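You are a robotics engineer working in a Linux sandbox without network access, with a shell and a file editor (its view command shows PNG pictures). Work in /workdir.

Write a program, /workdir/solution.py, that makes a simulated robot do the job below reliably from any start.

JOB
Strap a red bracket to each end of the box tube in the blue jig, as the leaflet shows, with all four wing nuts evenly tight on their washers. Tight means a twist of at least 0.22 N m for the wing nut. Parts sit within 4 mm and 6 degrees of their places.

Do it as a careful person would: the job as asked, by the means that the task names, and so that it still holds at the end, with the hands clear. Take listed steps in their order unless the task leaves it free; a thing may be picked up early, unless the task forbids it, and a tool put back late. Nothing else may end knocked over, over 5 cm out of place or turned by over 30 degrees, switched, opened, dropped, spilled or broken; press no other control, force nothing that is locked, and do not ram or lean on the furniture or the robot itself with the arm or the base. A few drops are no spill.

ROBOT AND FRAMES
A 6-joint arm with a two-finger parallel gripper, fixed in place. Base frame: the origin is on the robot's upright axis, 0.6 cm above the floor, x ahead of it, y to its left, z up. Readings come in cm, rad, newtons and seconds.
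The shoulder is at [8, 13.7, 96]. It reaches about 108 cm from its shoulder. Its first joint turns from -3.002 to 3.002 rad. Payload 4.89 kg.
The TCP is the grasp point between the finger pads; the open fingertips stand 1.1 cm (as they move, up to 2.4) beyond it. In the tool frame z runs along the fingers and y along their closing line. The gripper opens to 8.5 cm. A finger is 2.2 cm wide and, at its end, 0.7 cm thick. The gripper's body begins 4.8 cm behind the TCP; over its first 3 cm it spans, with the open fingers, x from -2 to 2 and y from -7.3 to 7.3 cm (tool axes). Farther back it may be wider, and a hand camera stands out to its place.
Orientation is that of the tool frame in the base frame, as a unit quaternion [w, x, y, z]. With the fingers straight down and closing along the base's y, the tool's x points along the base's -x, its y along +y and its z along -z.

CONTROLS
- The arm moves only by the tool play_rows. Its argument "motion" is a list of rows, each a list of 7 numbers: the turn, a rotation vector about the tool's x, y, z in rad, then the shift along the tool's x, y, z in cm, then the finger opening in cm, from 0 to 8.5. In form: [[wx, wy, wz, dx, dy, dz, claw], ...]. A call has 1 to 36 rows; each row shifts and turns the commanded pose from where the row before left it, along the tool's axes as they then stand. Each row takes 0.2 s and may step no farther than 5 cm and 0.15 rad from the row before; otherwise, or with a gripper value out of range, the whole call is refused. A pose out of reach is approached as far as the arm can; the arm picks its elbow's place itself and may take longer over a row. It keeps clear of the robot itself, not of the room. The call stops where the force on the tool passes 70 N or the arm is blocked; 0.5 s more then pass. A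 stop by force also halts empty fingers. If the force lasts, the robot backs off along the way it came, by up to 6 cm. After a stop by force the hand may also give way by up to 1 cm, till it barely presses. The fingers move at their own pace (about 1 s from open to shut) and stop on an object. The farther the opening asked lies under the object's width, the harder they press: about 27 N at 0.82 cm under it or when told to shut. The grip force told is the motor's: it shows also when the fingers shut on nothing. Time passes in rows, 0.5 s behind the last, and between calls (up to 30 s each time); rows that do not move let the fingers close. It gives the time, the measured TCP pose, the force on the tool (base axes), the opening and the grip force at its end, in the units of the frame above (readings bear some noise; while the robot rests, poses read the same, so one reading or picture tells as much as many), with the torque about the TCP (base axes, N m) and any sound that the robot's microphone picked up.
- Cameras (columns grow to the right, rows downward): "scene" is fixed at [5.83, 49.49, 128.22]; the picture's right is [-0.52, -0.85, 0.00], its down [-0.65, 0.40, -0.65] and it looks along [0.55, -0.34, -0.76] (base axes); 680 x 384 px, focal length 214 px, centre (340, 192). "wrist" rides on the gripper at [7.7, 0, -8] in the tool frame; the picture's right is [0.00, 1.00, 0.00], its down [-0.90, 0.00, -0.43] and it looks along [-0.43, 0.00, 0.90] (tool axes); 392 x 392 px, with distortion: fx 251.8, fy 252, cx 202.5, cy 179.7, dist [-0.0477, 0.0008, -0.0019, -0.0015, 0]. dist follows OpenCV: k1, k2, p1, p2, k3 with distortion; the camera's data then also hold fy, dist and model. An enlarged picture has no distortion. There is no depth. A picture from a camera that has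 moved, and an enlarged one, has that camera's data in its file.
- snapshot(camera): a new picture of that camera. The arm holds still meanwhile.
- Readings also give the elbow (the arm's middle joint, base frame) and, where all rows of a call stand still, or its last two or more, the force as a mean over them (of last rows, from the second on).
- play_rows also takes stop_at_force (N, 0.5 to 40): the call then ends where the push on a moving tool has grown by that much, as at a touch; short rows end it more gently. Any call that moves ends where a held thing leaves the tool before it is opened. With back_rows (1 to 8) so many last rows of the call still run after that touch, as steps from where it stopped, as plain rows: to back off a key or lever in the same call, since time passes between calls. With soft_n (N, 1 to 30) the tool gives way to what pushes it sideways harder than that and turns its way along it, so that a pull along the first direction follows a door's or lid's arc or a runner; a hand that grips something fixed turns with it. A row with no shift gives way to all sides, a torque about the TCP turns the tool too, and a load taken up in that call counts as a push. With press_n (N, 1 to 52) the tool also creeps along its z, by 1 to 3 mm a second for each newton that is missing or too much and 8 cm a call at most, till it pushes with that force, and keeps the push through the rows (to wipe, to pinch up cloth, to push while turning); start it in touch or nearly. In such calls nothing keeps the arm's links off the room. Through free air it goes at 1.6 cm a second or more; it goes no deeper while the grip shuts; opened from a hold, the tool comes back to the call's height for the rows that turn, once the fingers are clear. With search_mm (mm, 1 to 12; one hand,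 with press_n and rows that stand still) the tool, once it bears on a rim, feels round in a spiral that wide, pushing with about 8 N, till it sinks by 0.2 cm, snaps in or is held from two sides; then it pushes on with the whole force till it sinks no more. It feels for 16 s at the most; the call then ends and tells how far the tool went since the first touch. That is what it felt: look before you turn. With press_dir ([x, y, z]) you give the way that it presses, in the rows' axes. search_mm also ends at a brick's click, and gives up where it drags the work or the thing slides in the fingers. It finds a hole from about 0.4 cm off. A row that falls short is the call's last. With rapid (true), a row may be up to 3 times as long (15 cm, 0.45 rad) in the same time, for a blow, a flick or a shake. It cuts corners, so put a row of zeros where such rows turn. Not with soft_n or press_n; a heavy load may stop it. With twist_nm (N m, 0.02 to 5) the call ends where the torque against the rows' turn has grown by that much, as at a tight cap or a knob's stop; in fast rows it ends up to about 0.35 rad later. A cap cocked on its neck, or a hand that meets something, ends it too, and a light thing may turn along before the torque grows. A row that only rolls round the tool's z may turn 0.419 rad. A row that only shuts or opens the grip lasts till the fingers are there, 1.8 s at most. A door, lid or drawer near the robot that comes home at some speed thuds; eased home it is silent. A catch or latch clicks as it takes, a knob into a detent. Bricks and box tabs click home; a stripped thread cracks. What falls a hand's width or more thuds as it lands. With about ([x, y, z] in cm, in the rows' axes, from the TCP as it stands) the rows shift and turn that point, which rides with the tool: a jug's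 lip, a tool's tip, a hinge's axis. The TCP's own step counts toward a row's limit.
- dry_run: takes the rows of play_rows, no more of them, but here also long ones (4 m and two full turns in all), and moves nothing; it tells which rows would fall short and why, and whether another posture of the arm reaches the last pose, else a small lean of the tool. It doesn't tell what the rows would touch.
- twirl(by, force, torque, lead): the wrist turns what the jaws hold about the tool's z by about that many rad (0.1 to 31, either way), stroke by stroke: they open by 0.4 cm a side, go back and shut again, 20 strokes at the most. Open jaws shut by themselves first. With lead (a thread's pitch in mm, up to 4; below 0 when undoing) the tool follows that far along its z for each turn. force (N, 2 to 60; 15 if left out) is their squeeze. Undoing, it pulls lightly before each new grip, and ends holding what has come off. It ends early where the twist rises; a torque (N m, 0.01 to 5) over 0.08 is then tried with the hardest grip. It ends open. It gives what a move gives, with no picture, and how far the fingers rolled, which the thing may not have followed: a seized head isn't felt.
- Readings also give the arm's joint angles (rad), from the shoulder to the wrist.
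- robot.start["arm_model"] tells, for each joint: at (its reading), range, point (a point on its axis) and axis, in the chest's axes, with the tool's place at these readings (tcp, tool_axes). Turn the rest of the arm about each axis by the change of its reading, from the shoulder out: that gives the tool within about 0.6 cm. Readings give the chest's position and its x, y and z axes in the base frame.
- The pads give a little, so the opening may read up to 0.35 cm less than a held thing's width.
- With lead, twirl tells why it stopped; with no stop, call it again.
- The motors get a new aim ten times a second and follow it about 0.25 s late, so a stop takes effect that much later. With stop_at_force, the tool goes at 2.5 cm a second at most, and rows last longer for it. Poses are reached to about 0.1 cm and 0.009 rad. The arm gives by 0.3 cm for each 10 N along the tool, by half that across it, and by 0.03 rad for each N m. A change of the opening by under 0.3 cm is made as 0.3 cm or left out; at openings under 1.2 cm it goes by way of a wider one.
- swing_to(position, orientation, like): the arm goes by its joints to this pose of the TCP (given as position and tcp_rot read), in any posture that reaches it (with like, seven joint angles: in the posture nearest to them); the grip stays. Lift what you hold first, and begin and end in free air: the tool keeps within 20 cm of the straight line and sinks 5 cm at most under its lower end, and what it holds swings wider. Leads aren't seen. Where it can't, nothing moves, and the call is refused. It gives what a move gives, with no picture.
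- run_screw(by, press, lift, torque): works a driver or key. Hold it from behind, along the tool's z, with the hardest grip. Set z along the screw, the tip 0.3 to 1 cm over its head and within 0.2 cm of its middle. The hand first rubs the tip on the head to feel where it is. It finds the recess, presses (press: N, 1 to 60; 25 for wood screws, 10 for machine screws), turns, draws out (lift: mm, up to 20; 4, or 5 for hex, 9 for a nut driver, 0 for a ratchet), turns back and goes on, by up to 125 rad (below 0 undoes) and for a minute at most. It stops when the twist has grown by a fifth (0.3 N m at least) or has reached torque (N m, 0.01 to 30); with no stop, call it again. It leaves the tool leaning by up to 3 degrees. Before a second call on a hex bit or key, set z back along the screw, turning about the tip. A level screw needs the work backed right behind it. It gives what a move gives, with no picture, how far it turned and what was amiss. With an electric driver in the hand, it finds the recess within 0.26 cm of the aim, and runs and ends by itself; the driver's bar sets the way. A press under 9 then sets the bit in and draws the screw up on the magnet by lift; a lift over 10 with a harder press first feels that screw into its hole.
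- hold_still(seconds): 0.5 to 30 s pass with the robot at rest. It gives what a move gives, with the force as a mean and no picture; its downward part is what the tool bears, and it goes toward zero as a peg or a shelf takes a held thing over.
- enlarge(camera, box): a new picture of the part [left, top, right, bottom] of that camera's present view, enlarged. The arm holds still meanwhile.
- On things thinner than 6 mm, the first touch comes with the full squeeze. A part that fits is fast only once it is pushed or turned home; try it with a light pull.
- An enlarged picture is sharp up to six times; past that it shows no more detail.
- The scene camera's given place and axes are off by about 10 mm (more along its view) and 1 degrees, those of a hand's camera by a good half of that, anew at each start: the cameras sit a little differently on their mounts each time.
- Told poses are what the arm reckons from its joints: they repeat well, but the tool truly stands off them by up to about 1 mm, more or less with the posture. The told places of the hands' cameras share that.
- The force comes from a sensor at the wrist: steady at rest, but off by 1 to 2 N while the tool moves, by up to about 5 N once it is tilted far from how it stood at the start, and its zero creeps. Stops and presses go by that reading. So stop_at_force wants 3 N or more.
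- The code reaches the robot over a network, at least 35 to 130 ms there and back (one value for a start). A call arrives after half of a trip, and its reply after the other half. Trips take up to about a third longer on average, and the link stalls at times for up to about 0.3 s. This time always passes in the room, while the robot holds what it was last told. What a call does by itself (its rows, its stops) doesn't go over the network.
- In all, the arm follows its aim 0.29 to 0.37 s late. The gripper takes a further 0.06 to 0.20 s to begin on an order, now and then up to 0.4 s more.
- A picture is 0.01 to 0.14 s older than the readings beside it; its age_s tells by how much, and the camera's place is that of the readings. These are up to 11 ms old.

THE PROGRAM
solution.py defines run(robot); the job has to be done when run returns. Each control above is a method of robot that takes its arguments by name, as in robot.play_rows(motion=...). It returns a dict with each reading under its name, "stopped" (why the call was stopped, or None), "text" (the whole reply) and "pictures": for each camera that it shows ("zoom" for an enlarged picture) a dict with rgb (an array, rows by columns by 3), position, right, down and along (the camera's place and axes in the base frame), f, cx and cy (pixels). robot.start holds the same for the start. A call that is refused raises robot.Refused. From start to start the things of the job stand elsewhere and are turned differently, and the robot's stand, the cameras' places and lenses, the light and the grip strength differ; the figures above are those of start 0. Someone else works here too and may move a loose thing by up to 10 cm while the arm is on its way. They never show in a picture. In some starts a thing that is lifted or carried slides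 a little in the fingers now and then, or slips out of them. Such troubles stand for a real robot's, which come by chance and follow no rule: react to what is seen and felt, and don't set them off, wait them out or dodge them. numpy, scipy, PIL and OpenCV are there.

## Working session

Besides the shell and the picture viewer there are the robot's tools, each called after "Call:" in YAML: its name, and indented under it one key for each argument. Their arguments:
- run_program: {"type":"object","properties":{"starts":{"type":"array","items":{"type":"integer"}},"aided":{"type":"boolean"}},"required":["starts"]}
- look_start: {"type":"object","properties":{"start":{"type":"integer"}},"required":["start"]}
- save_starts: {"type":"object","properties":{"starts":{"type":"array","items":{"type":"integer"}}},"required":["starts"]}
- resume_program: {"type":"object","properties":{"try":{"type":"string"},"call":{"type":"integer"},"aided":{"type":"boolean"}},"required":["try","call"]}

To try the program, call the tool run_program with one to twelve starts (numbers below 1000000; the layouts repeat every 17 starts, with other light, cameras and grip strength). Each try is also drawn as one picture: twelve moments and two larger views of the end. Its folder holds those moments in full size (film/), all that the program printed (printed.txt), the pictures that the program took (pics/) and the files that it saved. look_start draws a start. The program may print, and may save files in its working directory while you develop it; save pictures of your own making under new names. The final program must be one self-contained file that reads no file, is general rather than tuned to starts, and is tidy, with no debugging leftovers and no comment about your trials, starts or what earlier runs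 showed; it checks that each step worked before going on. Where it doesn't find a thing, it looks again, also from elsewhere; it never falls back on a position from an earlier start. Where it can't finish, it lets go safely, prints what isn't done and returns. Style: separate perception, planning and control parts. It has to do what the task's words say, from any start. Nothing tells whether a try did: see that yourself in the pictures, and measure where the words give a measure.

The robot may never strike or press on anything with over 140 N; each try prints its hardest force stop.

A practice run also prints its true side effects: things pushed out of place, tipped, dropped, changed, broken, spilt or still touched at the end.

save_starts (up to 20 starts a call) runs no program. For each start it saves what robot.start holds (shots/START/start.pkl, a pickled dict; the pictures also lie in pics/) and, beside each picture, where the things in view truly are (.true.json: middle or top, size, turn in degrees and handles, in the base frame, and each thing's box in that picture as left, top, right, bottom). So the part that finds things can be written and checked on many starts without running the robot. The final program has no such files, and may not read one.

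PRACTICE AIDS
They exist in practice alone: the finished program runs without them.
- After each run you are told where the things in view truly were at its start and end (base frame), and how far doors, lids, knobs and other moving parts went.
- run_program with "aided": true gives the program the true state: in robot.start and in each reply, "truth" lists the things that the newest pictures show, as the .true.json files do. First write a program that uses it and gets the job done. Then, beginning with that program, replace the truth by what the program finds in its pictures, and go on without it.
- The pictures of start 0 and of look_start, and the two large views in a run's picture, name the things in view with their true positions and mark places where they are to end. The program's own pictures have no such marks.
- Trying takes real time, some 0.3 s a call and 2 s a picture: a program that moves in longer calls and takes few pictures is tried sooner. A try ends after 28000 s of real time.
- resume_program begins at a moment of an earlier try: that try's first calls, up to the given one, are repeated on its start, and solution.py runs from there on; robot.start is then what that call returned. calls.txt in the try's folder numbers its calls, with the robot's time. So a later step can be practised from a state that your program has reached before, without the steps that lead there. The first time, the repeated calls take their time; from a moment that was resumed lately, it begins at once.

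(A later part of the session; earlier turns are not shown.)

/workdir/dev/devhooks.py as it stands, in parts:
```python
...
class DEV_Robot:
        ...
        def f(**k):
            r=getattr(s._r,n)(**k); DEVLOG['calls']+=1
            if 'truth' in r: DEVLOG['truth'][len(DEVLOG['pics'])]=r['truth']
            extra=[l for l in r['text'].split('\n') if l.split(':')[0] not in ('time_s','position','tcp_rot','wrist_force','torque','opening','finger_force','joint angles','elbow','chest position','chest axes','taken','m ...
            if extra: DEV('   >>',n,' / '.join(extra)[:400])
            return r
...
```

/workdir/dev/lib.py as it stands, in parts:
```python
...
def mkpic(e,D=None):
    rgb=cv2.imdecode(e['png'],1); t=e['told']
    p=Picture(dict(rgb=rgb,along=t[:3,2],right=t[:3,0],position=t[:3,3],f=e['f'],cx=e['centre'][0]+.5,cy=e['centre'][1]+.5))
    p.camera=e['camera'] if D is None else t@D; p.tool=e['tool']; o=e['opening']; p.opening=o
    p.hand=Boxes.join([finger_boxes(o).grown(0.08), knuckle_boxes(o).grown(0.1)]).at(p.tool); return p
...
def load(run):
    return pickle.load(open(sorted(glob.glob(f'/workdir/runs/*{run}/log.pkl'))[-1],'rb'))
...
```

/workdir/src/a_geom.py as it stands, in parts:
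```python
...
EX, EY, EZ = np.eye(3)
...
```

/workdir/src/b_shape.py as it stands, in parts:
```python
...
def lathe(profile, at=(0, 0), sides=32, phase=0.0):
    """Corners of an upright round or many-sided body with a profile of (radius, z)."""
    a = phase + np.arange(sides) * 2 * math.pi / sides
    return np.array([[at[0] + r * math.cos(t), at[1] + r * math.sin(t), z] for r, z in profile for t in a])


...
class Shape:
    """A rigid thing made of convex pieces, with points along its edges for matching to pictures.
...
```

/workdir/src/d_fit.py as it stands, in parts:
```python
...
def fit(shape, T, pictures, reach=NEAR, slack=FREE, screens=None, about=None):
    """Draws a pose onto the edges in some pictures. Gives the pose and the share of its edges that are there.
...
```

```bash
cd /workdir && sed -n '/===== left rear wing nut/,$p' runs/022_start5/log.txt | cut -c1-220 | head -90
```

```text
[256|831] ===== left rear wing nut 1576.900
[256|831] state 32 t 1576.900 real 1368 cpu 373
[259|837] examine wing nut 0.68 at [ -8.98 -15.03   0.24] tilt 0.4 moved [-0.44 -0.08 -0.2 ] [  7.2 -13.    0.1] | truth-fit [-0.05  0.06  0.06] tilt 0
[259|837] plan wing nut 13 checked; [(0, 0, 1.69, 0.6)]
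[260|839] last look wing nut 0.69 at [ -8.99 -15.01   0.24] tilt 0.4 moved [-0.01  0.02 -0.  ] [-0. -0.  0.] | truth-fit [-0.04  0.04  0.06] tilt 0
[260|842] gripped 1.670 of 1.690 63.300 F [-1.7  0.1  1. ] off [-0.005 -0.049 -0.034]
[261|845] in hand (first 0.75) wing nut 0.75 at [ -8.96 -14.96   4.21] tilt 0.8 moved [-0.08 -0.02 -0.01] [-0.2  0.6  0.3] | truth-fit [-0.03 -0.04  0.  ] tilt 0
[262|847] in hand (first 0.79) wing nut 0.79 at [-9.36  4.16  9.92] tilt 0.2 moved [-0.01 -0.01  0.02] [ 0.2 -0.2 -0.6] | truth-fit [ 0.09  0.02 -0.09] tilt 1
[262|850] height -0.126 lateral [-0.049 -0.011] F [-1.5 -0.9  1.3] [ 0.09 -0.15  0.04] 1.670
[262|851] first stroke: sunk 0.100 h 7.125 F [-1.9 -0.1  6.1] [-0.03 -0.2   0.07] roll 2.432
[262|854] hub 1.670 F [-1.2  0.3  0.7] [-0.05 -0.21  0.03] off [-0.009 -0.041 -0.002] roll -0.711
[262|855] turned 3.613 h 7.178 F [-2.1 -0.4  0.8] [ 0.02 -0.33  0.02] 1.670
[262|858] hub 1.670 F [-2.3  0.3  0.8] [-0.03 -0.36  0.05] off [ 0.002 -0.061 -0.014] roll -0.248
[262|859] turned 3.150 h 7.116 F [-1.9  1.   0.6] [-0.19 -0.34  0.01] 1.670
[262|862] hub 1.670 F [-2.2  0.5  1.2] [-0.08 -0.36  0.03] off [-0.017 -0.073 -0.036] roll -0.236
[262|863] turned 3.141 h 7.053 F [-2.1  0.6  1.3] [-0.1  -0.34  0.  ] 1.670
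[262|866] hub 1.670 F [-1.6  0.8  0.9] [-0.11 -0.29  0.02] off [-0.012 -0.065 -0.059] roll -0.237
[262|867] turned 3.137 h 6.991 F [-1.   0.9  1.2] [-0.12 -0.15 -0.01] 1.670
[262|870] hub 1.670 F [-1.5  0.7  1.4] [-0.11 -0.25  0.04] off [ 0.002 -0.061 -0.061] roll -0.242
[262|871] turned 3.146 h 6.928 F [-1.7  0.2  0.8] [-0.18 -0.28  0.  ] 1.670
[262|874] hub 1.670 F [-1.4 -0.3  0.9] [ 0.05 -0.22  0.03] off [-0.019 -0.037 -0.044] roll -0.243
[262|875] turned 1.428 h 6.900 F [-1.3 -0.7  0.7] [ 0.05 -0.43  0.03] 1.670
[262|876] ===== left front wing nut 1686.400
[262|876] state 33 t 1686.400 real 1567 cpu 374
[265|883] examine wing nut 0.65 at [  0.51 -15.3    0.02] tilt 89.9 moved [ 0.04 -0.37 -0.05] [19.9  3.4  0.6] | truth-fit [ 0.01  0.04 -0.01] tilt 90
[265|883] plan wing nut 120 checked; [(0, 1, 2.0, 1.5), (0, 66, 3.7, 3.3)]
[266|885] last look wing nut 0.71 at [  0.5  -15.26   0.02] tilt 89.9 moved [-0.01  0.04 -0.  ] [-0.   0.  -0.3] | truth-fit [ 0.01 -0.   -0.01] tilt 90
[266|889] touch floor True 0.007 height 0.250
[266|891] gripped 2.010 of 2.000 62.500 F [-1.8  0.2  0.9] off [ 0.078 -0.023  0.04 ]
[267|894] in hand (first 0.71) wing nut 0.71 at [  0.53 -15.29   4.03] tilt 90.8 moved [-0.03  0.02  0.  ] [ 0.7  3.6 -1. ] | truth-fit [-0.04  0.01  0.02] tilt 90
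[268|896] in hand (first 0.80) wing nut 0.80 at [  0.55 -14.96   2.62] tilt 89.7 moved [ 0.02 -0.   -0.03] [-0.1 -0.4 -0.2] | truth-fit [0.05 0.06 0.01] tilt 89
[268|901] state 34 t 1734.800 real 1609 cpu 381
[271|908] examine wing nut 0.69 at [  0.54 -14.86   0.  ] tilt 90.2 moved [-0.03  0.03 -0.08] [-0.1 -1.7  0.5] | truth-fit [0.04 0.02 0.  ] tilt 90
[271|908] plan wing nut 120 checked; [(1, 1, 2.0, 1.5), (0, 66, 3.7, 3.3)]
[272|910] last look wing nut 0.75 at [  0.57 -14.87   0.  ] tilt 90.2 moved [ 0.03 -0.    0.  ] [-0.   0.   0.4] | truth-fit [0.01 0.03 0.  ] tilt 90
[272|914] touch floor True 0.005 height 0.226
[272|916] gripped 1.950 of 2.000 63.100 F [-1.7  0.6  0.7] off [-0.055 -0.067  0.017]
[273|919] in hand (first 0.80) wing nut 0.80 at [  0.56 -14.89   4.07] tilt 90.3 moved [-0.01  0.01 -0.05] [0.1 3.5 0.3] | truth-fit [-0.02  0.05 -0.04] tilt 90
[274|921] in hand (first 0.80) wing nut 0.80 at [  0.51 -14.89   2.62] tilt 89.7 moved [ 0.02  0.   -0.02] [-0.   0.3  0.1] | truth-fit [-0.06  0.05  0.12] tilt 89
[274|926] state 35 t 1778.300 real 1647 cpu 389
[277|933] examine wing nut 0.69 at [  0.51 -14.92   0.02] tilt 90.3 moved [ 0.02 -0.02 -0.09] [ -0.6 178.2  -0.7] | truth-fit [-0.02  0.02 -0.02] tilt 90
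[277|933] plan wing nut 114 checked; [(1, 1, 2.0, 1.5), (0, 66, 3.7, 3.3)]
[278|935] last look wing nut 0.75 at [  0.55 -14.89   0.02] tilt 90.3 moved [ 0.04  0.02 -0.  ] [-0.   0.   0.3] | truth-fit [-0.05 -0.01 -0.02] tilt 90
[278|939] touch floor True 0.019 height 0.241
[278|941] gripped 2.010 of 2.000 62.700 F [-1.6  1.   1. ] off [ 0.041 -0.048  0.031]
[279|944] in hand (first 0.79) wing nut 0.79 at [  0.58 -14.96   4.1 ] tilt 90.4 moved [-0.01  0.01 -0.02] [ 0.3  3.3 -0.6] | truth-fit [-0.06  0.04 -0.  ] tilt 90
[280|946] in hand (first 0.60) wing nut 0.67 at [  0.11 -14.92   2.05] tilt 90.1 moved [-0.45  0.01  0.54] [ -0.2 -10.    0.6] | truth-fit [ 0.36 -0.03 -0.56] tilt 90
[281|950] in hand (first 0.64) wing nut 0.67 at [  0.55 -14.9    2.74] tilt 90.5 moved [ 0.1   0.   -0.25] [ 0.6  5.  -0.9] | truth-fit [ 0.21 -0.04 -0.34] tilt 90
[282|953] in hand (first 0.63) wing nut 0.63 at [  0.55 -14.91   2.54] tilt 90.1 moved [ 0.01 -0.   -0.01] [ 0.2  0.1 -0.1] | truth-fit [ 0.26 -0.11 -0.35] tilt 89
[282|958] state 36 t 1830.800 real 1694 cpu 397
[285|965] examine wing nut 0.69 at [  0.85 -14.96   0.  ] tilt 90.1 moved [ 0.36 -0.01  0.23] [  -0.1 -178.6   -0.4] | truth-fit [-0.    0.08  0.  ] tilt 90
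[285|965] plan wing nut 120 checked; [(0, 1, 2.0, 1.5), (0, 66, 3.7, 3.3)]
[286|967] last look wing nut 0.73 at [  0.8  -14.96   0.  ] tilt 90.1 moved [-0.05 -0.   -0.  ] [ 0.   0.  -0.3] | truth-fit [0.05 0.08 0.  ] tilt 90
[286|971] touch floor True -0.003 height 0.238
[286|973] gripped 2.010 of 2.000 62.700 F [-1.4  1.2  1.8] off [ 0.099 -0.011  0.028]
[287|976] in hand (first 0.65) wing nut 0.65 at [  0.8  -15.     3.99] tilt 91.5 moved [-0.08  0.01  0.  ] [ 1.   1.9 -1.4] | truth-fit [ 0.03  0.02 -0.02] tilt 91
[288|978] in hand (first 0.79) wing nut 0.79 at [  0.51 -14.93   2.59] tilt 89.2 moved [ 0.03 -0.   -0.03] [-0.2  0.7 -0.1] | truth-fit [ 0.02  0.03 -0.02] tilt 89
[288|983] state 37 t 1877.500 real 1736 cpu 405
[291|990] examine wing nut 0.69 at [  0.52 -14.87   0.01] tilt 90.0 moved [ 0.02  0.03 -0.06] [ 0.2 -1.7  0.6] | truth-fit [-0.02 -0.03 -0.01] tilt 90
[291|990] plan wing nut 120 checked; [(1, 1, 2.0, 1.5), (0, 66, 3.7, 3.3)]
[292|992] last look wing nut 0.75 at [  0.53 -14.9    0.01] tilt 90.0 moved [ 0.01 -0.03 -0.  ] [-0.   0.   0.3] | truth-fit [-0.03  0.   -0.01] tilt 90
[292|996] touch floor True -0.009 height 0.242
[292|998] gripped 2.010 of 2.000 62.200 F [-1.7  1.8  0.9] off [-0.104 -0.019 -0.017]
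[293|1001] in hand (first 0.78) wing nut 0.78 at [  0.52 -14.9    4.07] tilt 89.9 moved [-0.01  0.02 -0.05] [0.2 2.3 1.3] | truth-fit [ 0.03  0.   -0.04] tilt 90
[294|1003] in hand (first 0.78) wing nut 0.78 at [  0.6  -14.95   2.61] tilt 90.0 moved [ 0.02  0.   -0.02] [-0.   0.5  0.3] | truth-fit [-0.03  0.03  0.  ] tilt 90
[294|1010] state 38 t 1923.800 real 1776 cpu 413
[297|1017] examine wing nut 0.68 at [  0.44 -14.91   0.01] tilt 90.0 moved [-0.11 -0.05 -0.08] [ 0.3 -2.   0.5] | truth-fit [-0.01  0.09 -0.01] tilt 90
[297|1017] plan wing nut 120 checked; [(1, 1, 2.0, 1.5), (0, 66, 3.7, 3.3)]
[298|1019] last look wing nut 0.74 at [  0.45 -14.92   0.01] tilt 90.0 moved [ 0.01 -0.01 -0.  ] [-0.   0.   0.3] | truth-fit [-0.01  0.1  -0.01] tilt 90
[298|1023] touch floor True 0.023 height 0.243
[298|1025] gripped 1.950 of 2.000 62.900 F [-2.3  1.4  0.6] off [-0.006 -0.076  0.023]
[299|1028] in hand (first 0.79) wing nut 0.79 at [  0.37 -14.9    4.09] tilt 89.9 moved [-0.01  0.01 -0.04] [ 0.5  3.1 -0.1] | truth-fit [0.02 0.02 0.09] tilt 90
[300|1030] in hand (first 0.80) wing nut 0.80 at [  0.43 -14.97   2.55] tilt 89.5 moved [ 0.01  0.   -0.01] [-0.   0.  -0.1] | truth-fit [0.02 0.01 0.04] tilt 89
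[300|1037] state 39 t 1969.600 real 1813 cpu 420
[303|1044] examine wing nut 0.69 at [  0.53 -14.92   0.01] tilt 90.1 moved [ 0.02  0.01 -0.12] [ -0.5 178.3  -0.1] | truth-fit [-0.03  0.02 -0.  ] tilt 90
[303|1044] plan wing nut 114 checked; [(1, 1, 2.0, 1.5), (0, 66, 3.7, 3.3)]
[304|1046] last look wing nut 0.75 at [  0.56 -14.92   0.01] tilt 90.1 moved [ 0.04 -0.    0.  ] [-0.   0.   0.4] | truth-fit [-0.07  0.02 -0.  ] tilt 90
[304|1050] touch floor True 0.015 height 0.230
[304|1052] gripped 1.950 of 2.000 62.800 F [-2.   1.7  1.3] off [-0.03  -0.042  0.   ]
[305|1055] in hand (first 0.80) wing nut 0.80 at [  0.53 -14.93   4.07] tilt 90.2 moved [-0.    0.01 -0.04] [0.1 3.3 0.2] | truth-fit [0.04 0.03 0.06] tilt 90
[306|1057] in hand (first 0.60) wing nut 0.68 at [  0.07 -15.     2.03] tilt 89.7 moved [-0.44  0.01  0.53] [  0.  -10.1   0.8] | truth-fit [ 0.32 -0.04 -0.49] tilt 89
[307|1059] in hand (first 0.62) wing nut 0.67 at [  0.62 -14.94   2.74] tilt 90.5 moved [ 0.09  0.   -0.24] [ 0.4  5.1 -0.7] | truth-fit [ 0.28 -0.05 -0.32] tilt 90
[308|1061] in hand (first 0.67) wing nut 0.67 at [  0.56 -14.92   2.57] tilt 90.0 moved [ 0.01 -0.   -0.  ] [-0.1 -0.   0.3] | truth-fit [ 0.17 -0.05 -0.33] tilt 89
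[308|1066] state 40 t 2019.700 real 1855 cpu 428
[311|1073] examine wing nut 0.69 at [  0.84 -14.91   0.03] tilt 90.2 moved [ 0.34 -0.01  0.26] [   1.3 -178.6   -0.4] | truth-fit [ 0.02  0.03 -0.02] tilt 90
[311|1073] plan wing nut 120 checked; [(0, 1, 2.0, 1.5), (0, 66, 3.7, 3.3)]
[312|1075] last look wing nut 0.69 at [  0.82 -14.92   0.03] tilt 90.2 moved [-0.02 -0.   -0.  ] [ 0.   0.  -0.3] | truth-fit [ 0.03  0.03 -0.02] tilt 90
[312|1079] touch floor True 0.034 height 0.257
[312|1081] gripped 2.010 of 2.000 63.300 F [-1.2  1.4  1.3] off [0.012 0.001 0.057]
[313|1084] in hand (first 0.61) wing nut 0.66 at [  0.71 -14.99   3.96] tilt 90.4 moved [-0.12  0.02  0.12] [ 0.5  1.3 -0.6] | truth-fit [ 0.06 -0.04 -0.15] tilt 90
```

```bash
cd /workdir && tail -75 runs/021_start7/log.txt | cut -c1-200; ls runs/021_start7; cat runs/021_start7/printed.txt | head -30
```

```text
[-1|3] height -0.015 lateral [ 0.016 -0.008] F [-0.5  0.8  0.5] [-0.09 -0.06  0.  ] 3.760
[-1|3] touch h 7.358 [0.1  0.04] F [-0.5  0.8  0.5] T 0.000 q6 -2.864 3.760 750.300
[-1|4] first h 7.257 [-0.08 -0.06] F [1.9 2.1 4.2] T 0.010 q6 0.284 3.760 755.500
[-1|7] regrip h 6.978 [-0.03 -0.02] F [-0.6  0.3 -0.3] T -0.010 q6 -2.862 3.760 762.000
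[-1|8] stroke 0 h 6.917 [-0.07 -0.02] F [-0.5  0.5 -0.7] T 0.030 q6 0.276 3.760 766.000
[-1|11] regrip h 6.998 [-0.11 -0.05] F [-0.4  0.4 -0.2] T -0.020 q6 -2.862 3.760 772.800
[-1|12] stroke 1 h 6.947 [0.01 0.01] F [ 2.2  2.1 -0.2] T 0.020 q6 0.283 3.760 777.700
[-1|15] regrip h 6.969 [-0.07 -0.05] F [ 0.   0.4 -0.3] T -0.010 q6 -2.859 3.760 784.500
[-1|16] stroke 2 h 6.908 [-0.05 -0.01] F [ 2.5  2.5 -0.1] T 0.030 q6 0.286 3.760 788.800
[-1|19] regrip h 6.988 [-0.15 -0.04] F [-0.2  0.1 -0.3] T 0.000 q6 -2.857 3.760 794.700
[-1|20] stroke 3 h 6.907 [0.01 0.01] F [ 2.6  3.2 -0.6] T 0.040 q6 0.281 3.760 799.500
[-1|23] regrip h 6.988 [-0.12 -0.04] F [-0.2 -0.2 -0.1] T 0.000 q6 -2.861 3.760 806.700
[-1|24] stroke 4 h 6.917 [-0.03  0.04] F [ 2.6  2.  -0.2] T 0.030 q6 0.286 3.760 811.100
[-1|27] regrip h 6.958 [-0.13 -0.04] F [-0.1  0.  -0.7] T -0.010 q6 -2.859 3.760 817.000
[-1|28] stroke 5 h 6.887 [-0.05  0.01] F [ 2.8  2.1 -0.2] T 0.040 q6 0.286 3.760 821.300
[-1|31] regrip h 7.018 [-0.13 -0.05] F [-0.2  0.   0. ] T 0.000 q6 -2.861 3.760 827.400
[-1|32] stroke 6 h 6.957 [-0.02 -0.  ] F [ 2.3  2.3 -0.4] T 0.020 q6 0.283 3.760 831.500
[-1|35] regrip h 6.958 [-0.11 -0.08] F [-0.5 -0.1 -0.3] T 0.010 q6 -2.859 3.760 837.600
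[-1|36] stroke 7 h 6.887 [-0.02  0.01] F [ 2.8  2.4 -0.6] T 0.040 q6 0.284 3.760 842.300
[-1|39] regrip h 7.018 [-0.1  -0.03] F [-0.2  0.1 -0.5] T 0.020 q6 -2.862 3.760 848.900
[-1|40] stroke 8 h 6.957 [-0.07  0.02] F [ 2.6  2.3 -0.2] T 0.050 q6 0.284 3.760 853.600
[-1|43] regrip h 6.988 [-0.13 -0.04] F [ 0.4  0.3 -0.4] T 0.010 q6 -2.859 3.760 860.200
[-1|44] stroke 9 h 6.927 [-0.01  0.02] F [ 2.8  2.3 -0.3] T 0.040 q6 0.286 3.760 865.800
[-1|47] regrip h 7.039 [-0.09 -0.02] F [-0.3 -0.2 -0.5] T 0.010 q6 -2.862 3.760 872.500
[-1|48] stroke 10 h 6.947 [-0.07  0.02] F [ 2.6  1.8 -0.5] T 0.020 q6 0.279 3.760 876.900
[-1|51] regrip h 6.988 [-0.15 -0.03] F [-0.2 -0.3 -0.4] T 0.020 q6 -2.859 3.760 882.800
[-1|52] stroke 11 h 6.907 [ 0.02 -0.  ] F [ 2.4  1.3 -0.7] T 0.050 q6 0.283 3.760 886.800
[-1|55] regrip h 6.968 [-0.14 -0.07] F [ 0.   0.3 -0.7] T 0.020 q6 -2.861 3.760 893.600
[-1|56] stroke 12 h 6.907 [0.02 0.02] F [ 3.2  2.  -0.4] T 0.050 q6 0.281 3.760 899.100
[-1|59] regrip h 6.968 [-0.14 -0.05] F [-0.2  0.  -0.7] T 0.010 q6 -2.862 3.760 905.200
[-1|60]    >> play_rows stopped in row 7: the torque grew by the amount asked; the commanded pose is now the measured one
[-1|60] stroke 13 h 7.088 [-0.11 -0.02] F [-0.7 -0.1  1.6] T -0.050 q6 -1.983 3.760 907.500
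[-1|61] step h 7.088 [-0.12 -0.  ] F [-0.4  0.3  2.3] T 0.030 q6 -1.936 3.760 908.800
[-1|62] step h 7.088 [-0.12 -0.  ] F [-0.7  0.   2.2] T 0.040 q6 -1.881 3.760 910.200
[-1|63] step h 7.088 [-0.12 -0.  ] F [0.  0.2 2.4] T 0.420 q6 -1.833 3.760 911.500
[-1|64] step h 7.118 [-0.12  0.01] F [-0.6  0.1  2.6] T 0.340 q6 -1.768 3.720 912.900
[-1|65] step h 7.147 [-0.09  0.01] F [-0.8 -0.5  4.4] T 0.160 q6 -1.703 3.690 915.000
[-1|66] step h 7.167 [-0.09  0.01] F [-0.7 -0.7  4.6] T 0.060 q6 -1.642 3.650 916.300
[-1|67] step h 7.187 [-0.08 -0.  ] F [-0.9  0.   4.2] T -0.040 q6 -1.578 3.550 918.400
[-1|68]    >> play_rows stopped in row 3: the held thing left the tool; the commanded pose is now the measured one
[-1|68] step h 6.918 [-0.1  -0.01] F [-0.5  0.4 -0.2] T 0.000 q6 -1.518 2.830 919.300
[-1|69] step h 6.928 [-0.11 -0.01] F [-0.2  0.5 -0.2] T 0.010 q6 -1.463 2.830 920.700
[-1|70] step h 6.928 [-0.11 -0.01] F [-0.5  0.5 -0.2] T 0.000 q6 -1.396 2.830 922.100
[-1|71] step h 6.938 [-0.11 -0.01] F [-0.2  0.3 -0.5] T 0.000 q6 -1.340 2.830 923.500
[-1|72] step h 6.938 [-0.11 -0.01] F [-0.3  0.5  0.2] T 0.010 q6 -1.278 2.830 924.800
[-1|73] step h 6.938 [-0.12 -0.01] F [-0.5  0.6 -0.9] T 0.000 q6 -1.222 2.830 926.200
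[-1|74] step h 6.938 [-0.12 -0.01] F [ 0.   0.4 -0.4] T 0.000 q6 -1.159 2.830 927.500
[-1|75] step h 6.938 [-0.12 -0.01] F [-0.3  0.4 -0.3] T 0.000 q6 -1.096 2.830 928.900
[-1|76] step h 6.938 [-0.13 -0.  ] F [-0.1  0.7 -0.8] T 0.000 q6 -1.040 2.830 930.300
[-1|77] step h 6.938 [-0.13 -0.  ] F [-0.1  0.3 -0.2] T 0.000 q6 -0.979 2.830 931.700
[-1|78] step h 6.938 [-0.14 -0.  ] F [-0.3  0.1 -0.5] T 0.000 q6 -0.915 2.830 933.000
[-1|79] step h 6.938 [-0.14 -0.  ] F [-0.2  0.5 -0.2] T -0.010 q6 -0.859 2.830 934.400
[-1|80] step h 6.938 [-0.14 -0.  ] F [-0.5  0.3 -0.3] T 0.010 q6 -0.801 2.830 935.800
[-1|81] rest h 6.938 [-0.14 -0.  ] F [-0.2  0.3 -0.5] T 0.020 q6 -0.801 2.830 937.300
[-1|82] rest h 6.938 [-0.14 -0.  ] F [-0.2  0.5 -0.3] T 0.020 q6 -0.801 2.830 938.900
[-1|83] back h 6.938 [-0.14 -0.  ] F [-0.3  0.3 -0.2] T -0.010 q6 -0.848 2.830 940.100
[-1|85] regrip h 6.938 [-0.15 -0.  ] F [-0.2  0.5 -0.3] T 0.000 q6 -0.848 2.960 943.200
[-1|86] step h 6.948 [-0.15 -0.  ] F [-0.2  0.6 -0.4] T -0.010 q6 -0.831 2.960 944.600
[-1|87] step h 6.948 [-0.15 -0.  ] F [ 0.   0.4 -0.4] T 0.000 q6 -0.810 2.960 945.900
[-1|88] step h 6.948 [-0.15 -0.  ] F [ 0.1  0.6 -0.7] T 0.010 q6 -0.785 2.960 947.300
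[-1|89] step h 6.938 [-0.17 -0.  ] F [-0.3  0.4 -0.4] T 0.000 q6 -0.768 2.960 948.700
[-1|90] step h 6.938 [-0.17 -0.  ] F [-0.8  0.2 -0.5] T 0.000 q6 -0.750 2.960 950.000
[-1|91] step h 6.938 [-0.17 -0.  ] F [-0.3  0.5 -0.4] T 0.000 q6 -0.726 2.960 951.400
[-1|92] open h 6.938 [-0.17 -0.  ] F [-0.2  0.6 -0.2] T 0.000 q6 -0.726 5.040 953.000
[2|100] seated wing nut 0.35 at [-9.44 -4.16  7.45] tilt 2.1 moved [-0.05 -0.05 -0.34] [ 1.5 -1.5 -5. ] | truth-fit [ 0.12 -0.01 -0.05] tilt 0
[2|100] 6.434
[2|100] real 354.748 cpu 1.095
calls.txt
film
film.png
log.pkl
log.txt
pics
printed.txt
solution.py
```

```bash
cd /workdir && cat > dev/t_wash.py <<'E'
exec(open('/workdir/dev/lib.py').read())
def ws(r,h,t): return Shape([lathe([(r, -t / 2), (r, t / 2)], sides=40)], 0.15,[((0, 0, s * t / 2), s * EZ, h) for s in (1, -1)])
obs=[]
for run in ('022_start5','022_start7'):
    L=load(run)
    for e in L['events']:
        if e['name']=='fit' and e['kind']=='washer' and e['tag']=='examine' and e['T'][2,3]-e['jig'][2,3]<3 and e['score']>.6:
            obs.append(([mkpic(L['pics'][i]) for i in e['pics']],e['T'],e['jig']))
print(len(obs))
for r,h,t in [(r,.435,.2) for r in (1.17,1.185,1.2,1.215)]+[(1.2,h,.2) for h in (.405,.42,.45)]+[(1.2,.42,t) for t in (.16,.2,.24)]:
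    sh=ws(r,h,t); F=[fit(sh,T,P,(0.1,.06,.04,.03,.03)) for P,T,J in obs]
    print(r,h,t,np.mean([f[1] for f in F]).round(3),np.round([f[0][2,3]-o[2][2,3] for f,o in zip(F,obs)],2))
E
python dev/t_wash.py; cat dev/t_hand.py; grep -h "left the tool\|slipped\|thud" runs/0[12]*/log.txt | cut -c1-200
```

```text
22
1.17 0.435 0.2 0.621 [ 1.53  1.52  1.52  1.53  1.5   1.52  1.51  1.52  1.52  1.51  1.54  1.5   1.53  1.54  1.53 -0.71 -0.7  -0.71 -0.7  -0.68 -0.69 -0.69]
1.185 0.435 0.2 0.66 [ 1.51  1.49  1.5   1.51  1.48  1.49  1.49  1.51  1.51  1.49  1.52  1.49  1.5   1.52  1.51 -0.73 -0.71 -0.71 -0.73 -0.7  -0.72 -0.71]
1.2 0.435 0.2 0.634 [ 1.5   1.46  1.48  1.5   1.46  1.47  1.47  1.49  1.48  1.47  1.5   1.48  1.48  1.5   1.51 -0.75 -0.73 -0.74 -0.75 -0.73 -0.74 -0.73]
1.215 0.435 0.2 0.556 [ 1.5   1.43  1.45  1.48  1.45  1.45  1.44  1.49  1.45  1.41  1.49  1.46  1.46  1.47  1.5  -0.76 -0.75 -0.76 -0.75 -0.74 -0.74 -0.74]
1.2 0.405 0.2 0.551 [ 1.5   1.46  1.48  1.5   1.47  1.47  1.46  1.5   1.49  1.46  1.5   1.49  1.49  1.51  1.5  -0.74 -0.73 -0.75 -0.73 -0.74 -0.74 -0.73]
1.2 0.42 0.2 0.587 [ 1.51  1.46  1.48  1.5   1.47  1.48  1.47  1.5   1.49  1.47  1.5   1.49  1.48  1.5   1.5  -0.75 -0.74 -0.74 -0.74 -0.74 -0.73 -0.74]
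1.2 0.45 0.2 0.622 [ 1.5   1.47  1.49  1.49  1.46  1.46  1.46  1.5   1.49  1.47  1.5   1.48  1.5   1.51  1.5  -0.75 -0.74 -0.74 -0.75 -0.74 -0.74 -0.74]
1.2 0.42 0.16 0.626 [ 1.51  1.49  1.5   1.51  1.48  1.49  1.48  1.51  1.5   1.49  1.51  1.49  1.5   1.52  1.5  -0.72 -0.71 -0.72 -0.73 -0.72 -0.72 -0.72]
1.2 0.42 0.2 0.587 [ 1.51  1.46  1.48  1.5   1.47  1.48  1.47  1.5   1.49  1.47  1.5   1.49  1.48  1.5   1.5  -0.75 -0.74 -0.74 -0.74 -0.74 -0.73 -0.74]
1.2 0.42 0.24 0.563 [ 1.49  1.44  1.47  1.49  1.45  1.45  1.45  1.49  1.47  1.44  1.49  1.47  1.47  1.48  1.49 -0.76 -0.76 -0.75 -0.76 -0.76 -0.74 -0.75]
exec(open('/workdir/dev/lib.py').read())
cv2.setNumThreads(1)
def cases(runs):
    for f in sorted(sum((glob.glob(f'/workdir/runs/{r}_*/log.pkl') for r in runs),[])):
        L=pickle.load(open(f,'rb'))
        for e in L['events']:
            if e['name']=='fit' and e['tag'].startswith('in hand'):
                i=e['pics'][0]; K=KINDS[e['kind']]
                if i not in L['truth']: continue
                c=[np.array(t['centre']) for t in L['truth'][i] if t['name']==DEV_NAMES.get(K.name,K.name)]
                if not c: continue
                m=apply(e['T'],K.shape.middle); c=min(c,key=lambda c:norm(c-m)); p=mkpic(L['pics'][i])
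                if norm(c-m)<2 and (K is not STRAP or p.opening>.5) and (K is not NUT or abs(p.opening-1.67)<.1): yield f[14:-8],i,K,p,e,c
if __name__=='__main__' and sys.argv[0].endswith('t_hand.py'):
  for f,i,K,p,e,c in cases(sys.argv[1:]):
    pinch=p.tool@pose(None,EZ*(fingertip(p.opening)-.4)); o=[]
    for sl,n in (((0.03,0.1,0.03,0.15,0.03,0.1),1),((0.03,0.2,0.03,0.4,0.03,0.4),2)):
        T=e['prior']
        for _ in range(n): T,s=fit(K.shape,T,[p],NEAR,sl,about=pinch)
        o.append(f"{s:.2f} {((c-apply(T,K.shape.middle))@pinch[:3,:3]).round(2)}")
    print(f,i,K.name,'prior',((c-apply(e['prior'],K.shape.middle))@pinch[:3,:3]).round(2),*o)
[110|346]    >> play_rows stopped in row 4: the held thing left the tool; the commanded pose is now the measured one
[-1|5]    >> play_rows stopped in row 2: the held thing left the tool; the commanded pose is now the measured one
[0|22]    >> play_rows stopped in row 2: the held thing left the tool; the commanded pose is now the measured one
[-1|68]    >> play_rows stopped in row 3: the held thing left the tool; the commanded pose is now the measured one
[53|151] SETBACK the wing nut slipped out of the fingers
[164|556]    >> play_rows stopped in row 2: the held thing left the tool; the commanded pose is now the measured one
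[36|84]    >> play_rows stopped in row 2: the held thing left the tool; the commanded pose is now the measured one
```

```bash
cd /workdir && cat >> dev/t_wash.py <<'E'
print()
for r,h,t in [(r,h,t) for r in (1.18,1.19,1.2) for h in (.435,.445) for t in (.14,.16,.18)]:
    sh=ws(r,h,t); F=[fit(sh,T,P,(0.1,.06,.04,.03,.03)) for P,T,J in obs]
    z=np.array([f[0][2,3]-o[2][2,3] for f,o in zip(F,obs)])
    print(r,h,t,np.mean([f[1] for f in F]).round(3),z[z>0].mean().round(3),z[z<0].mean().round(3))
E
python dev/t_wash.py | tail -18; grep -n "in hand.*washer" runs/022_start[57]/log.txt | cut -c1-220; sed -n '/\[16[0-9]|/p' runs/022_start7/log.txt | cut -c1-200; grep "state" runs/022_start7/log.txt | tail -14
```

```text
1.18 0.435 0.14 0.65 1.541 -0.675
1.18 0.435 0.16 0.647 1.53 -0.685
1.18 0.435 0.18 0.654 1.521 -0.698
1.18 0.445 0.14 0.657 1.54 -0.675
1.18 0.445 0.16 0.652 1.533 -0.687
1.18 0.445 0.18 0.66 1.524 -0.699
1.19 0.435 0.14 0.689 1.529 -0.693
1.19 0.435 0.16 0.687 1.519 -0.701
1.19 0.435 0.18 0.671 1.506 -0.713
1.19 0.445 0.14 0.684 1.525 -0.695
1.19 0.445 0.16 0.681 1.517 -0.707
1.19 0.445 0.18 0.671 1.505 -0.715
1.2 0.435 0.14 0.707 1.509 -0.709
1.2 0.435 0.16 0.683 1.499 -0.717
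1.2 0.435 0.18 0.657 1.49 -0.728
1.2 0.445 0.14 0.698 1.505 -0.715
1.2 0.445 0.16 0.678 1.497 -0.722
1.2 0.445 0.18 0.654 1.49 -0.73
runs/022_start5/log.txt:250:[216|713] in hand (first 0.75) washer 0.75 at [19.5   6.29  5.43] tilt 0.9 moved [-0.05 -0.01  0.  ] [ 0. -0.  0.] | truth-fit [-0.   -0.06 -0.07] tilt 0
runs/022_start5/log.txt:251:[217|715] in hand (first 0.85) washer 0.85 at [-9.26  4.12  9.08] tilt 0.0 moved [-0.01 -0.01  0.02] [-0. -0.  0.] | truth-fit [ 0.03 -0.03 -0.03] tilt 1
runs/022_start5/log.txt:261:[225|741] in hand (first 0.78) washer 0.78 at [19.92 11.3   5.45] tilt 1.6 moved [-0.06 -0.01 -0.  ] [-0.1  0.6 -0. ] | truth-fit [ 0.07 -0.04 -0.05] tilt 0
runs/022_start5/log.txt:262:[226|743] in hand (first 0.81) washer 0.81 at [-9.39 -4.    9.12] tilt 0.5 moved [-0.01 -0.01  0.01] [-0.2  0.3  0. ] | truth-fit [ 0.07 -0.01 -0.09] tilt 2
runs/022_start5/log.txt:273:[237|775] in hand (first 0.79) washer 0.83 at [25.63  5.87  5.26] tilt 2.0 moved [-0.15 -0.01  0.25] [ 0.5 -2.7 -0.1] | truth-fit [ 0.22  0.02 -0.24] tilt 0
runs/022_start5/log.txt:274:[238|777] in hand (first 0.87) washer 0.87 at [9.45 4.03 9.15] tilt 0.5 moved [ 0.01 -0.   -0.02] [ 0.  -0.6  0. ] | truth-fit [ 0.18  0.07 -0.25] tilt 2
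runs/022_start5/log.txt:285:[249|809] in hand (first 0.80) washer 0.80 at [26.01 10.84  5.55] tilt 1.3 moved [-0.09 -0.02 -0.02] [-0.   0.8 -0. ] | truth-fit [ 0.06  0.05 -0.05] tilt 1
runs/022_start5/log.txt:286:[250|811] in hand (first 0.83) washer 0.83 at [ 9.15 -4.2   9.09] tilt 2.2 moved [ 0.01 -0.01  0.02] [-0.1 -2.   0. ] | truth-fit [-0.    0.05 -0.11] tilt 2
runs/022_start7/log.txt:150:[139|428] in hand (first 0.79) washer 0.79 at [20.86  5.61  5.51] tilt 2.2 moved [-0.03  0.01  0.  ] [ 0.1  0.2 -0. ] | truth-fit [-0.02 -0.03  0.09] tilt 0
runs/022_start7/log.txt:151:[140|430] in hand (first 0.79) washer 0.79 at [  0.44 -14.86   1.78] tilt 2.1 moved [-0.01  0.01  0.01] [-0.2  0.  -0. ] | truth-fit [-0.03  0.04 -0.03] tilt 0
[160|531] recognise washer lying 0.741
[160|531] examine washer 0.74 at [  0.19 -15.11  -0.73] tilt 0.6 moved [ 0.26 -0.55 -0.  ] [  0.2   0.1 -20.4] | truth-fit [-0.   -0.03  0.05] tilt 0
[160|531] rough hop washer 2.395 [ 0.  0. -1.]
[161|533] last look washer 0.74 at [  0.15 -15.08  -0.73] tilt 0.6 moved [-0.04  0.03  0.  ] [-0.  -0.  21.2] | truth-fit [ 0.04 -0.06  0.05] tilt 0
[161|537] touch floor True 0.029 height 0.243
[161|539] gripped 1.630 of 2.395 0.200 F [-0.4  0.7  3.8] off [-0.012  0.015 -0.127]
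[161|540] SETBACK the fingers did not get the washer
[161|542] state 25 t 958.800 real 734 cpu 122
[164|549] examine washer 0.74 at [  0.17 -14.98  -0.73] tilt 0.5 moved [-0.03  0.14  0.01] [0.5 0.4 2.6] | truth-fit [ 0.03 -0.03  0.04] tilt 0
[164|549] rough hop washer 2.395 [ 0.  0. -1.]
[164|554] touch floor True 0.019 height 0.249
[164|556]    >> play_rows stopped in row 2: the held thing left the tool; the commanded pose is now the measured one
[164|556] gripped 1.630 of 2.395 0.100 F [-0.1  0.3  0.9] off [ 0.098  0.042 -0.151]
[164|557] SETBACK the fingers did not get the washer
[164|559] Traceback (most recent call last):
[164|559] real 752.246 cpu 122.925
[97|298] state 12 t 538.500 real 466 cpu 108
[107|327] state 13 t 591.000 real 507 cpu 110
[113|340] state 14 t 608.300 real 518 cpu 110
[120|360] state 15 t 640.600 real 539 cpu 112
[123|374] state 16 t 667.500 real 556 cpu 112
[129|394] state 17 t 701.700 real 577 cpu 113
[135|414] state 18 t 735.500 real 598 cpu 114
[140|437] state 19 t 776.100 real 634 cpu 115
[144|455] state 20 t 805.600 real 651 cpu 116
[147|472] state 21 t 837.300 real 668 cpu 117
[150|489] state 22 t 866.100 real 683 cpu 118
[153|506] state 23 t 895.900 real 699 cpu 119
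[157|524] state 24 t 927.400 real 716 cpu 120
[161|542] state 25 t 958.800 real 734 cpu 122
```

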